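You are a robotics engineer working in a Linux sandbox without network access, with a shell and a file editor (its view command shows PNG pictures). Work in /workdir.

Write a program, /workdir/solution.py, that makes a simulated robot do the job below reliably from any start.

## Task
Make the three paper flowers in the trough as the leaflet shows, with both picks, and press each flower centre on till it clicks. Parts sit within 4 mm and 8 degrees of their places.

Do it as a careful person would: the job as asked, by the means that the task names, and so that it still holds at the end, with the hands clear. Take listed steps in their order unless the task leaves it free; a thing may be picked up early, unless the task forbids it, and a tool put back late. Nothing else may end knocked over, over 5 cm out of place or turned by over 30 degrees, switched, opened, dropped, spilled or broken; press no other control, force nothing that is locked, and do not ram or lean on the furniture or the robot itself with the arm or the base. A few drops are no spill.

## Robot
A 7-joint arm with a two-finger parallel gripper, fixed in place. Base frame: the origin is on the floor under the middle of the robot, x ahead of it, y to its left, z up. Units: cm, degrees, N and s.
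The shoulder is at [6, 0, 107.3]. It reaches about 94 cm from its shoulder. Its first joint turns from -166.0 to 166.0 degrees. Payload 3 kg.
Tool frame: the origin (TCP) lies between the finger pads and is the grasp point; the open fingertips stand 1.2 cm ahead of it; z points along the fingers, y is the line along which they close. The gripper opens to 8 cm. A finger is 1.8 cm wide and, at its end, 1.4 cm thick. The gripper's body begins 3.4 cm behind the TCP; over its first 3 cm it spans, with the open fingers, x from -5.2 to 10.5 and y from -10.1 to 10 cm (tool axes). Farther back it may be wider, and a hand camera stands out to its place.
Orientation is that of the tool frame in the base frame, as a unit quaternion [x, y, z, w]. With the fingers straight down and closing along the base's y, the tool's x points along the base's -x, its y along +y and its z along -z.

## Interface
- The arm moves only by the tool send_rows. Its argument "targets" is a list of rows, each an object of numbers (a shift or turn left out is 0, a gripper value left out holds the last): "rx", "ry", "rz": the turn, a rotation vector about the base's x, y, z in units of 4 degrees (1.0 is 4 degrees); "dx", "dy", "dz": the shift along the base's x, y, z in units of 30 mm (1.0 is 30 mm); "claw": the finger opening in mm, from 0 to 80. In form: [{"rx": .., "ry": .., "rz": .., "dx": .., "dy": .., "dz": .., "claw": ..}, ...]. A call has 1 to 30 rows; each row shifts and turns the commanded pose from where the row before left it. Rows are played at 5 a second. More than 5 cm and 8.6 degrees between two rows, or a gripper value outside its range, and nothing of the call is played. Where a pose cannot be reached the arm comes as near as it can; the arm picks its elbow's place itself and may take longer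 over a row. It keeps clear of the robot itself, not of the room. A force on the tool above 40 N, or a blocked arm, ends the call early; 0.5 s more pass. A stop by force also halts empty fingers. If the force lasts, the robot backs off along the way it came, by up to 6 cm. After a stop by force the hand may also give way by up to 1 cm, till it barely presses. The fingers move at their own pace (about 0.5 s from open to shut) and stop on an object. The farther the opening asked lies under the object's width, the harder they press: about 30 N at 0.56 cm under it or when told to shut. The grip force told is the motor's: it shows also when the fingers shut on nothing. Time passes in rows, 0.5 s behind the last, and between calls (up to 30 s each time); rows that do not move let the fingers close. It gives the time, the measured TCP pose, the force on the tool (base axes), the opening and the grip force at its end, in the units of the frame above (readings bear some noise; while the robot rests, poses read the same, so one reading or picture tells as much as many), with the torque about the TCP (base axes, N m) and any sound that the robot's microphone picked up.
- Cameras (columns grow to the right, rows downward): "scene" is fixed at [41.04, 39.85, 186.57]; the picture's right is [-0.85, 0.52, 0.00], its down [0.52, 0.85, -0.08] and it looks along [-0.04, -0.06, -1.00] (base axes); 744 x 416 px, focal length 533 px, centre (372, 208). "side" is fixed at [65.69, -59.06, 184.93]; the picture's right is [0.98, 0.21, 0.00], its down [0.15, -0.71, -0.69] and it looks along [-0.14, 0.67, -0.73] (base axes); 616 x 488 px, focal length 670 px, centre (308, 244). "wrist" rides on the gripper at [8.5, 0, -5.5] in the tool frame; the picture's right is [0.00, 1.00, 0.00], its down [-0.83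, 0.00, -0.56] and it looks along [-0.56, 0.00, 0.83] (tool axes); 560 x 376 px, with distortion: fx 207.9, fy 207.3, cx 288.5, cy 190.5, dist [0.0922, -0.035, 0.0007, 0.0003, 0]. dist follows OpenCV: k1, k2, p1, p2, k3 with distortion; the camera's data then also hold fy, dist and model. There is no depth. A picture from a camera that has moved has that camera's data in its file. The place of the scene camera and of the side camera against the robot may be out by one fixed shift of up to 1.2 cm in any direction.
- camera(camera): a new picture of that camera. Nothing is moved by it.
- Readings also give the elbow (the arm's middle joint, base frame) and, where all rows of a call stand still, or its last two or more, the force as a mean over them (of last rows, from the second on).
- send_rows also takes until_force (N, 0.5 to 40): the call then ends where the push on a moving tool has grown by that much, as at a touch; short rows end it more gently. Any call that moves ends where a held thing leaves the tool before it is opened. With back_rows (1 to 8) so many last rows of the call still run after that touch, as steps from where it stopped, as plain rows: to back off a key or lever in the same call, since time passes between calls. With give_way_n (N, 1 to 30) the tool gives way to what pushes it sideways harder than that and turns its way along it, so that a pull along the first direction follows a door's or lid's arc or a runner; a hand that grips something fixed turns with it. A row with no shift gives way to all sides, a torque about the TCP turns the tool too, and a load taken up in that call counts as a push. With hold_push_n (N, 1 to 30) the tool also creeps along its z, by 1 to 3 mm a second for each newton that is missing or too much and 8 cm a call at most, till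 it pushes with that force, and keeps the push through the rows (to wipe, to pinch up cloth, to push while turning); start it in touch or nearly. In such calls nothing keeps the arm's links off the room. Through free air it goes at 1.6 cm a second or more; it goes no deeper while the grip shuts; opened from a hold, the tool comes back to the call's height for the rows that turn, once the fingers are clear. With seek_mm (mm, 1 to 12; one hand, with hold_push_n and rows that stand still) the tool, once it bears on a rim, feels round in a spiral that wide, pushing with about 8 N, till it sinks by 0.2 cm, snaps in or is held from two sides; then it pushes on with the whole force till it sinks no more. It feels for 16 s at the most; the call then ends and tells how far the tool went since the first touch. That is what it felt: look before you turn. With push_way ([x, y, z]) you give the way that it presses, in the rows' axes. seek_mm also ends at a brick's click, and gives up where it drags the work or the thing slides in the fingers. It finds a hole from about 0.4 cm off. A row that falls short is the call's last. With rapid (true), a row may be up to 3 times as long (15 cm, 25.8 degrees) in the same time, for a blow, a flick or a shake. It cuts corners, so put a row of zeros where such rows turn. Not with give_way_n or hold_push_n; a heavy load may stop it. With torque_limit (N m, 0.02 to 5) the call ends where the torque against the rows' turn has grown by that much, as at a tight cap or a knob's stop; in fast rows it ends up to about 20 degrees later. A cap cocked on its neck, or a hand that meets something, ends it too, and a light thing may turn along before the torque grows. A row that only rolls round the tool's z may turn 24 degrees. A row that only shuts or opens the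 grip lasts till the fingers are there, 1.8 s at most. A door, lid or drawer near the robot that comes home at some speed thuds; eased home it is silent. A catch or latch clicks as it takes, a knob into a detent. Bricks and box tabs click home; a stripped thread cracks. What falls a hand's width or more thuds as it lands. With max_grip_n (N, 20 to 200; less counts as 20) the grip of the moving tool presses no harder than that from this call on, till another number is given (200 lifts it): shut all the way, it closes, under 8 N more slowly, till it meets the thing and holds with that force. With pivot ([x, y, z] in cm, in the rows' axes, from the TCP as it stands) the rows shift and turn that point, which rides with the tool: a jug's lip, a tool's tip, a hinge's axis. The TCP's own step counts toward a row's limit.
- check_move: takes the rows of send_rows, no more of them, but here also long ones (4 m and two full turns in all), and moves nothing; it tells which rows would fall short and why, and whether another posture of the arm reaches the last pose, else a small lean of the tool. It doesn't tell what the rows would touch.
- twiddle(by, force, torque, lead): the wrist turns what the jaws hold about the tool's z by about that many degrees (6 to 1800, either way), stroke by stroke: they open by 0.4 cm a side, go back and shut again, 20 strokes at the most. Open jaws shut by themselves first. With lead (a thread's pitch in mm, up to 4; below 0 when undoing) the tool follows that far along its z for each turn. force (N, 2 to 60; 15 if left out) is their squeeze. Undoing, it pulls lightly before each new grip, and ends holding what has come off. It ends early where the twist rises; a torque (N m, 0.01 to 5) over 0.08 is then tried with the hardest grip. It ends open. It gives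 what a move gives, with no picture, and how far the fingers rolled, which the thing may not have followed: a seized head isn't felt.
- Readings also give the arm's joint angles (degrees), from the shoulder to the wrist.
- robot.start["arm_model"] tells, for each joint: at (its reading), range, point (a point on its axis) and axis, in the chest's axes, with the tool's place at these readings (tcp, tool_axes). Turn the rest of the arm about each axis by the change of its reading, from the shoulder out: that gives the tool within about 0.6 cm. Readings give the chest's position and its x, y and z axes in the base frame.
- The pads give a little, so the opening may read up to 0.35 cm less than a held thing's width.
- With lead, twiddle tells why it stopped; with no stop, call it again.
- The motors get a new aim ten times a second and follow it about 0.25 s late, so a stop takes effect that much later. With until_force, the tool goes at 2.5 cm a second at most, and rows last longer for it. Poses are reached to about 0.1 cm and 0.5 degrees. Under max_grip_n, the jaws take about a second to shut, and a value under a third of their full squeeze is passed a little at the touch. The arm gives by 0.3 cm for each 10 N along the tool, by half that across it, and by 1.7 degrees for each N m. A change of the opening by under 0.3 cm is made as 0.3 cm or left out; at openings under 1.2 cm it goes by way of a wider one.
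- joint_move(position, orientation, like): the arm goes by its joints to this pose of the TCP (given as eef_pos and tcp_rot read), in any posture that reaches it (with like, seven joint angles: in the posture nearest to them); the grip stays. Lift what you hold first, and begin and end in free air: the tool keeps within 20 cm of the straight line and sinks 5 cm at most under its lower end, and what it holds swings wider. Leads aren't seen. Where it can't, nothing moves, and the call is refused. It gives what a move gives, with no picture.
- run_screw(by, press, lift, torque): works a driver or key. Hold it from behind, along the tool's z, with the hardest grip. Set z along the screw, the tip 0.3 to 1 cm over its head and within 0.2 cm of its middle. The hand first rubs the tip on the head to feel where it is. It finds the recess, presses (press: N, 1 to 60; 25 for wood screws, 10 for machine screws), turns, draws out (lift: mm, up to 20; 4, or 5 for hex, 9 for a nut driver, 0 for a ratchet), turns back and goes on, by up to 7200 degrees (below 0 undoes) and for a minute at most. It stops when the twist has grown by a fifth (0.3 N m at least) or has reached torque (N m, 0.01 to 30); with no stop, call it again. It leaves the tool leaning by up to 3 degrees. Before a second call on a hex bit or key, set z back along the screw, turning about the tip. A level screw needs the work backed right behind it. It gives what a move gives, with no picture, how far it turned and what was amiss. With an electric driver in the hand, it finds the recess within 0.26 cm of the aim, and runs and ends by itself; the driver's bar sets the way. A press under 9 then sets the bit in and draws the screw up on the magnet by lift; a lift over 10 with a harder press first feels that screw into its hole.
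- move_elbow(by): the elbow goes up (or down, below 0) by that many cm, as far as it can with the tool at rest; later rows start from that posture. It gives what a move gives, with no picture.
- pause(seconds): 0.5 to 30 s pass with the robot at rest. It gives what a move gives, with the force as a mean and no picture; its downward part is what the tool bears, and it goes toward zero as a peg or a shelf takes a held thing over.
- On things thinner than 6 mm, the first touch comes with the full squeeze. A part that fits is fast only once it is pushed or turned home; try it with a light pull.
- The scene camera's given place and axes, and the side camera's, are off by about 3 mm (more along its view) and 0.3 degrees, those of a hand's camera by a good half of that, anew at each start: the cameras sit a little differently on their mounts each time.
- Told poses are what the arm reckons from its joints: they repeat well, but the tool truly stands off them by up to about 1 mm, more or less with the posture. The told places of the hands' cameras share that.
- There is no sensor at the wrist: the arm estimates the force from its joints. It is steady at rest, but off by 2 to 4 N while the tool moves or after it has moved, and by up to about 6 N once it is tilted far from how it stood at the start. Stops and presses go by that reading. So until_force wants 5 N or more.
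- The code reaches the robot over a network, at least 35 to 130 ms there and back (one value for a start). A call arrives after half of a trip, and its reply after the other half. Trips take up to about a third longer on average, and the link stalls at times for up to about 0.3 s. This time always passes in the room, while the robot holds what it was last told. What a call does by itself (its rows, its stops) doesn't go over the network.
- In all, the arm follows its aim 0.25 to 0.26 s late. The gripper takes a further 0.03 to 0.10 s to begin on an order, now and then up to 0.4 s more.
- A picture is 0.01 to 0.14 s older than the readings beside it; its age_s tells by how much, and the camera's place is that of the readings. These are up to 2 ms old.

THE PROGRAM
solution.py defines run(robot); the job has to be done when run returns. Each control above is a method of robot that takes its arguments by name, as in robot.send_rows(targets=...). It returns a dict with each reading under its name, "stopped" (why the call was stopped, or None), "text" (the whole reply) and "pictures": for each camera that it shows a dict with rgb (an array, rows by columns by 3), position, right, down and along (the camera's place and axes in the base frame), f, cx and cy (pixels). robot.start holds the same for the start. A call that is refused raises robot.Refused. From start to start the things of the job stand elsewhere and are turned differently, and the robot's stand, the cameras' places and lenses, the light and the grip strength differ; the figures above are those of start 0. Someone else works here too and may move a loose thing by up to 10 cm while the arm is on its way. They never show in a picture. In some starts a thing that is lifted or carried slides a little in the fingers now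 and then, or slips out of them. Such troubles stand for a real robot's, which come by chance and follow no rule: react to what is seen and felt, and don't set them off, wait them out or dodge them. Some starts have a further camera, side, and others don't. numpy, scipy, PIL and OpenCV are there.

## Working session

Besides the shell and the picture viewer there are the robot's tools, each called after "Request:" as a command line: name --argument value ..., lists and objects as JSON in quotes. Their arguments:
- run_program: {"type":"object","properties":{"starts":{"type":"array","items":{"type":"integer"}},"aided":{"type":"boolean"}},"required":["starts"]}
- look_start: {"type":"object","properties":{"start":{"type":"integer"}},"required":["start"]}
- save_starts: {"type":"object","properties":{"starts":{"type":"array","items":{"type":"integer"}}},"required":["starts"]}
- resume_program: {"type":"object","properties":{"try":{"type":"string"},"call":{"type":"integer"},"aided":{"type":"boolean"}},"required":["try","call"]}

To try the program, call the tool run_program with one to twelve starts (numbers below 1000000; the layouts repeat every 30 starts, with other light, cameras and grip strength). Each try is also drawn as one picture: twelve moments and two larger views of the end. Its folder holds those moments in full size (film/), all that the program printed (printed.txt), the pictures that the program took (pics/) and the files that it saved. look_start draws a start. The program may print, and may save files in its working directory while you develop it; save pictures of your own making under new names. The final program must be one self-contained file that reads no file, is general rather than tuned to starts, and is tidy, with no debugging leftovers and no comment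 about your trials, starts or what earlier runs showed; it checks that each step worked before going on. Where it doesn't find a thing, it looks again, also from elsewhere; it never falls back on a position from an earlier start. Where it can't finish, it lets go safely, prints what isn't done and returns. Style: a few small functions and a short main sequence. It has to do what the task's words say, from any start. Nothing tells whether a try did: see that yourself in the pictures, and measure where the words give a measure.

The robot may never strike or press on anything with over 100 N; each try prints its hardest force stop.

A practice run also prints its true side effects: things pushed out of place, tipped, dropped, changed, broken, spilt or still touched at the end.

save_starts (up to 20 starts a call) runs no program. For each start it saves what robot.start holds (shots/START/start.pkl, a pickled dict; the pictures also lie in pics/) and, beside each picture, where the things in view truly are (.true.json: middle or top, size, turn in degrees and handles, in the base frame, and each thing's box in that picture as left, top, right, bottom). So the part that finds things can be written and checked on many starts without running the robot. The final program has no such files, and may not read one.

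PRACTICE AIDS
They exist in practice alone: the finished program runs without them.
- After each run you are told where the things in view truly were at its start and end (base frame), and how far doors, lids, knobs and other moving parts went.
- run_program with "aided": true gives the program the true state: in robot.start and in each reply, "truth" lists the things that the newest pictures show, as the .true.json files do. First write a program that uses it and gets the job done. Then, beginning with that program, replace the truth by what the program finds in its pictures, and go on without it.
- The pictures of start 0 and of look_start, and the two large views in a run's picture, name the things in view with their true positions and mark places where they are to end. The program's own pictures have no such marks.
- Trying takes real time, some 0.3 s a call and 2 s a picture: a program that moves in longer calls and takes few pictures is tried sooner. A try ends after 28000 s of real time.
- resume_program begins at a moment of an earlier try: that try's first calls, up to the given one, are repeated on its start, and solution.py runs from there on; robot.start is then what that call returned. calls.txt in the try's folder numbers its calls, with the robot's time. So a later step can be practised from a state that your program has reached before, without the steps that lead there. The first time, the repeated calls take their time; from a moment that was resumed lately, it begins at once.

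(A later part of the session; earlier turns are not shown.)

View /workdir/tmp/ends2.png

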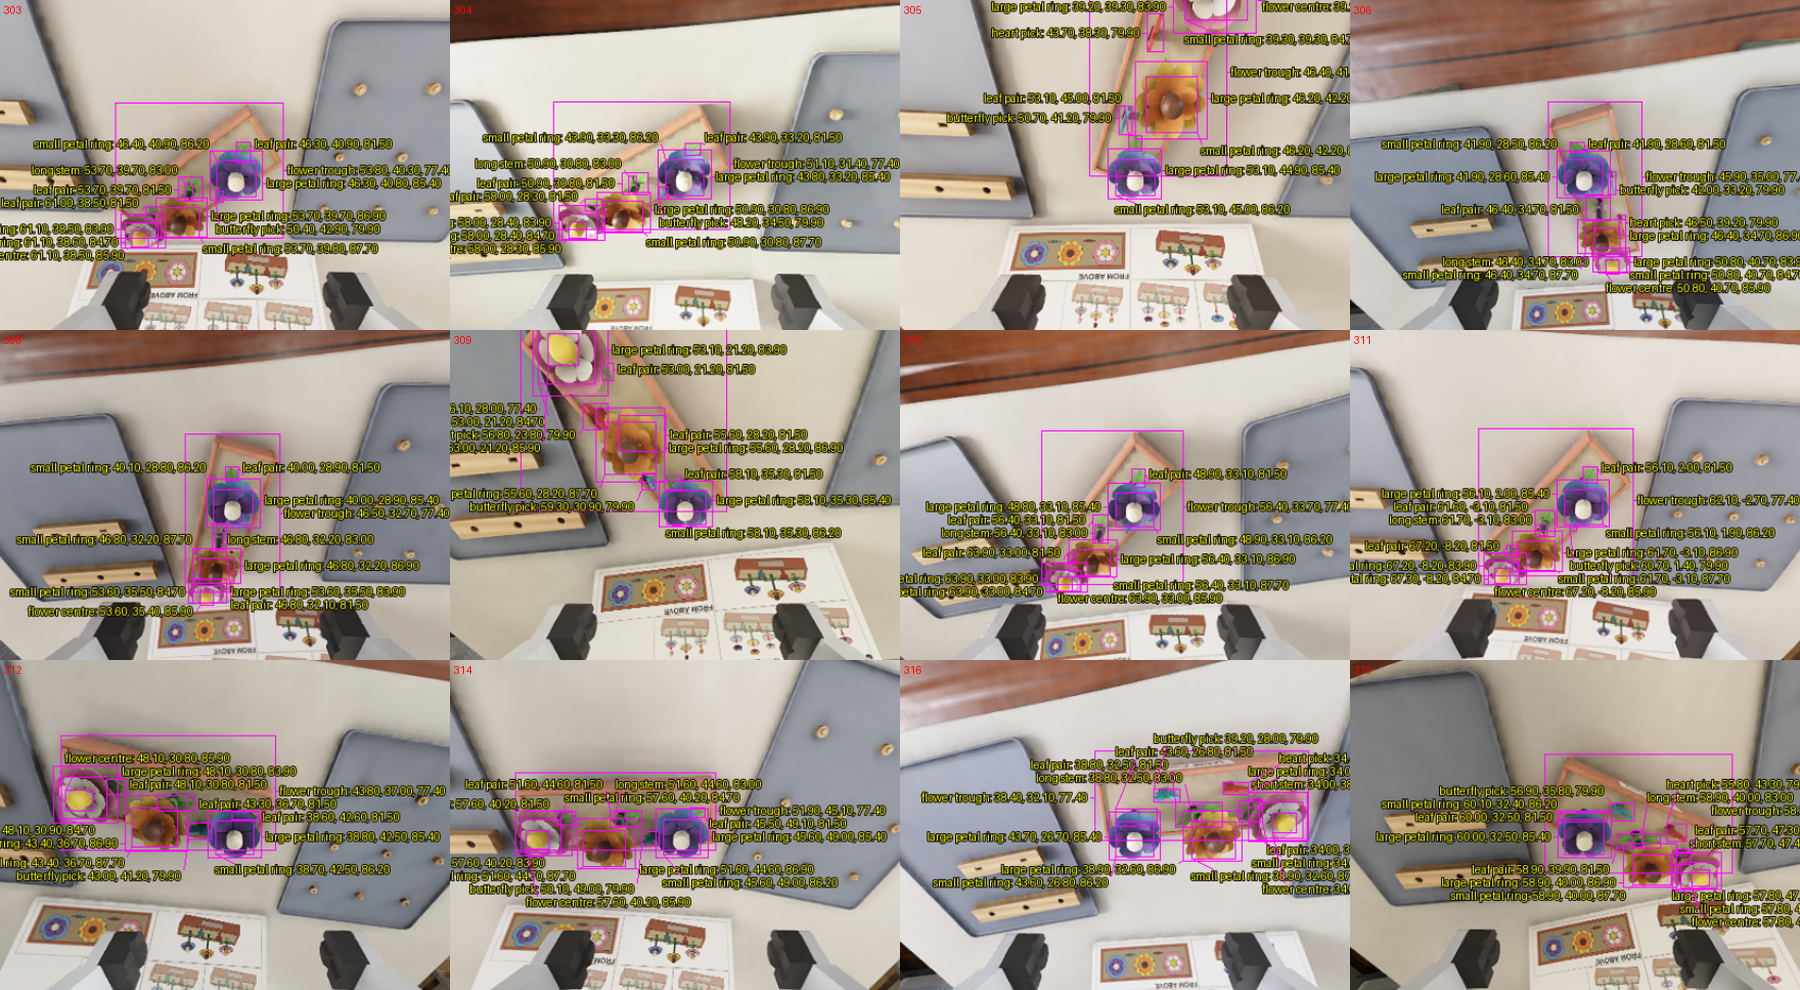

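View /workdir/tmp/s12.png

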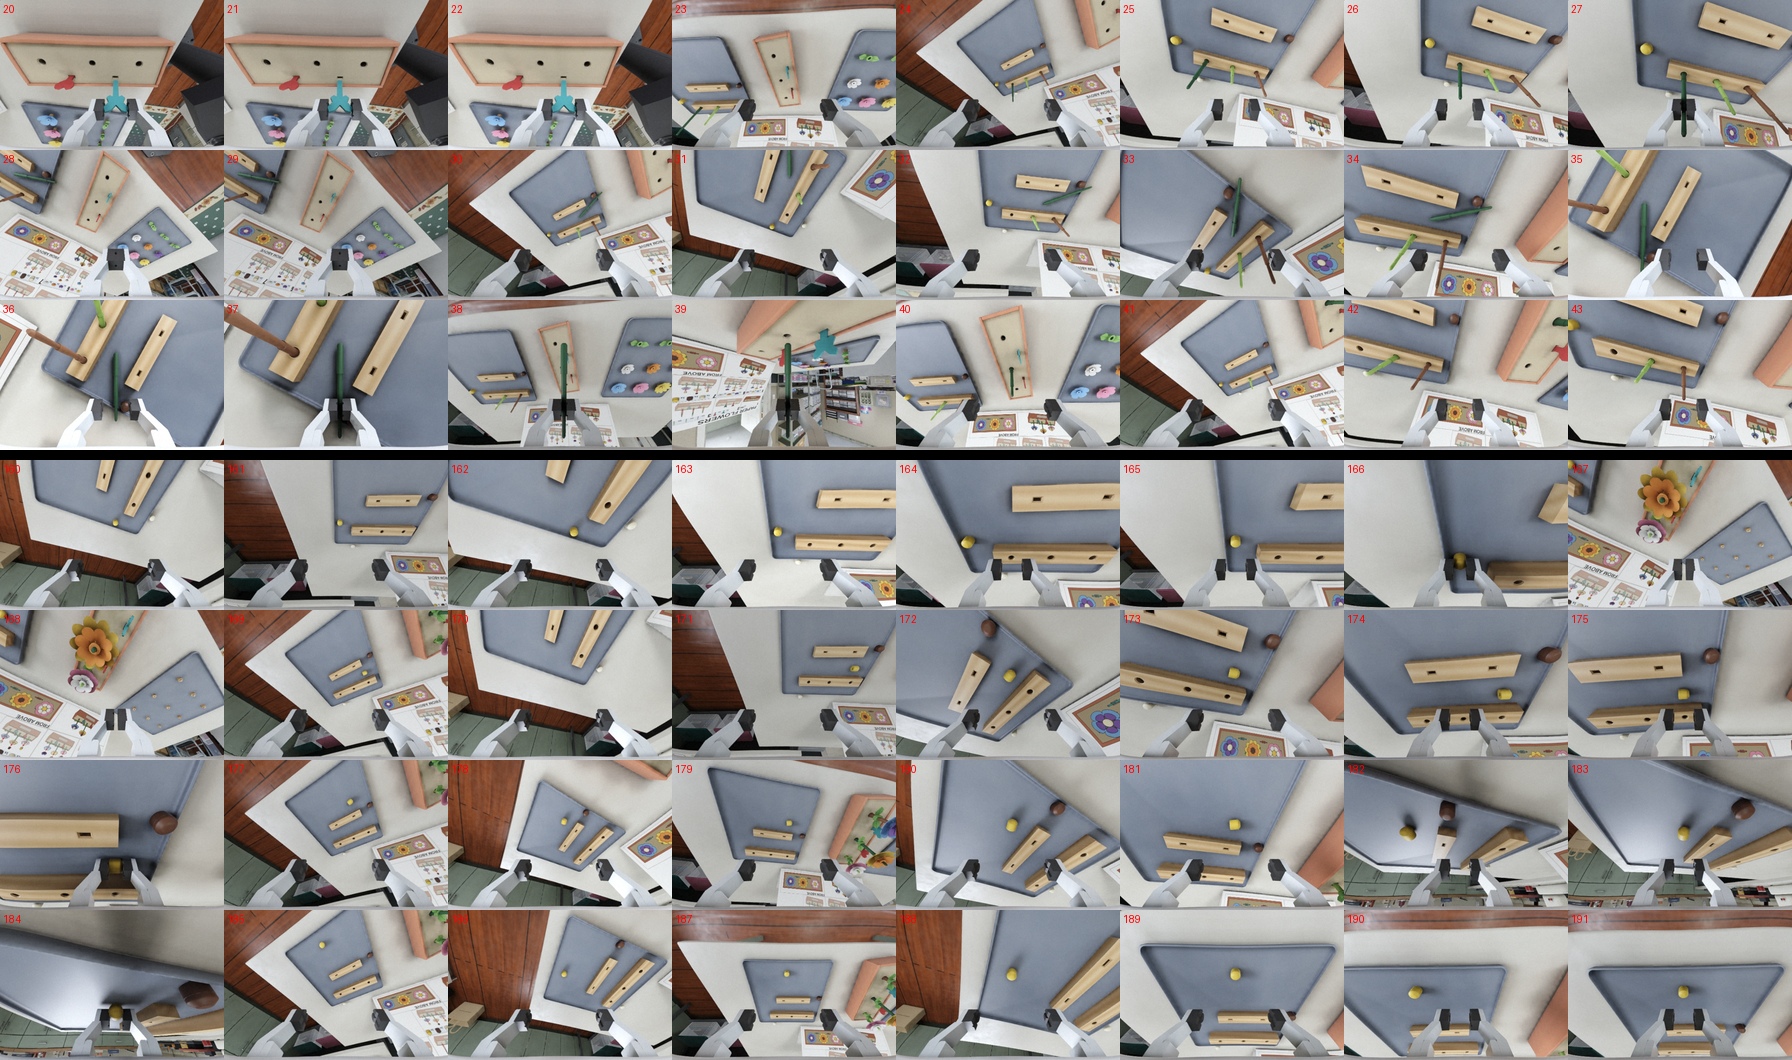

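View /workdir/tmp/s3.png

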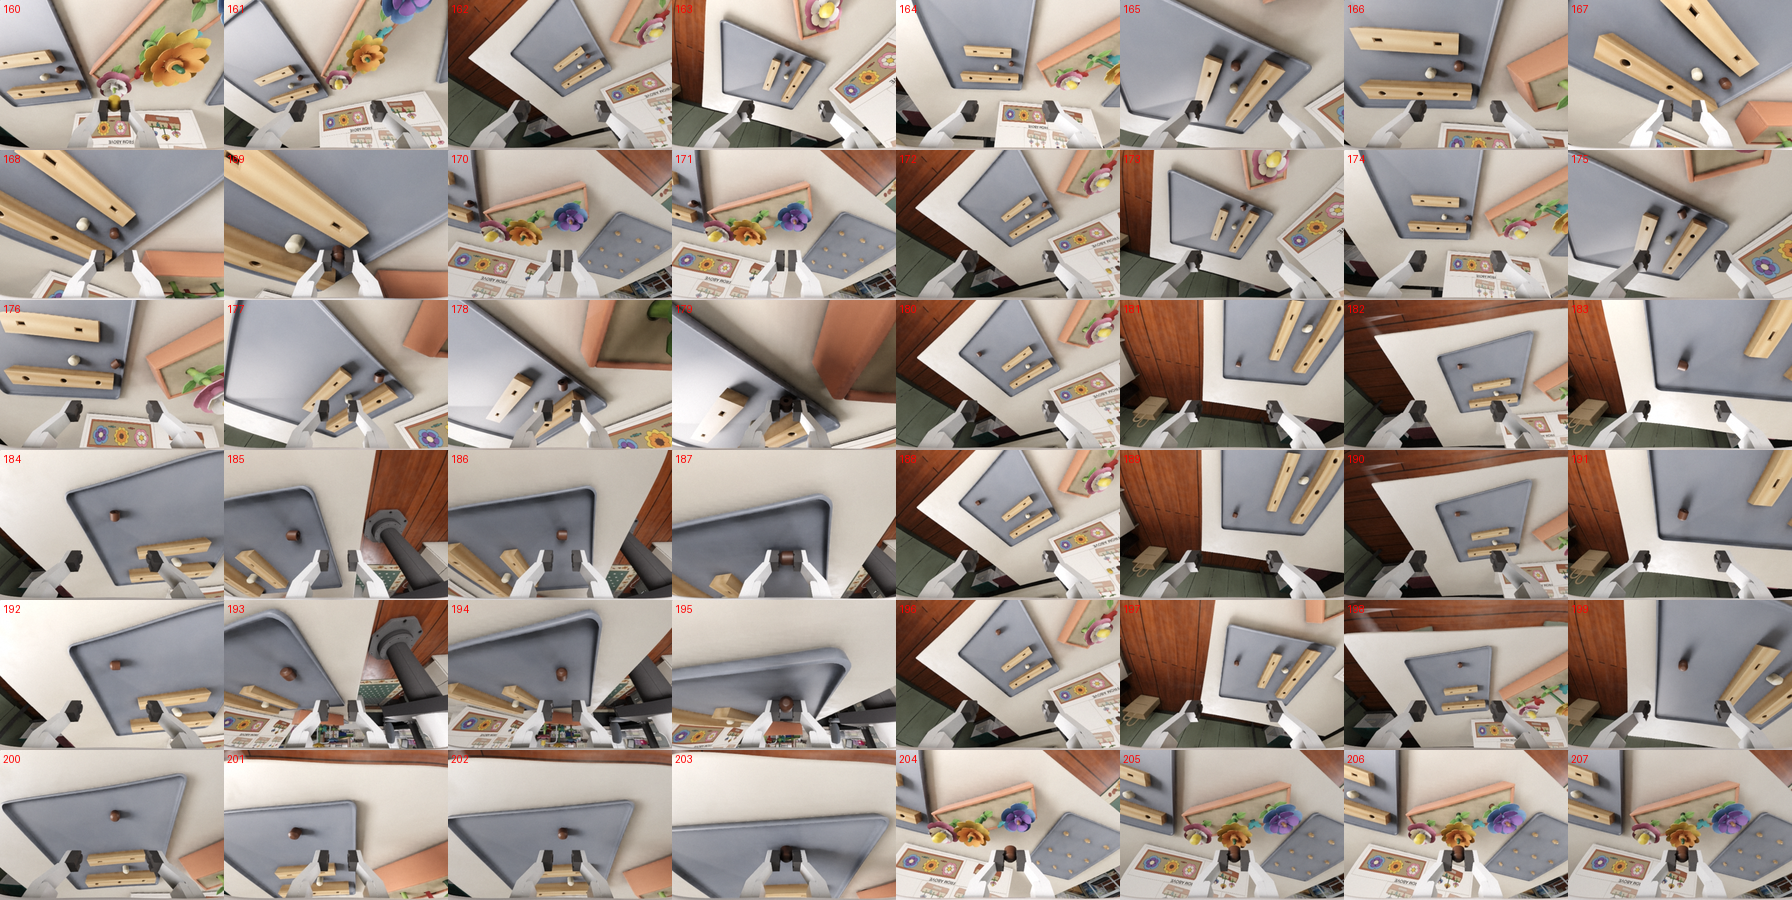

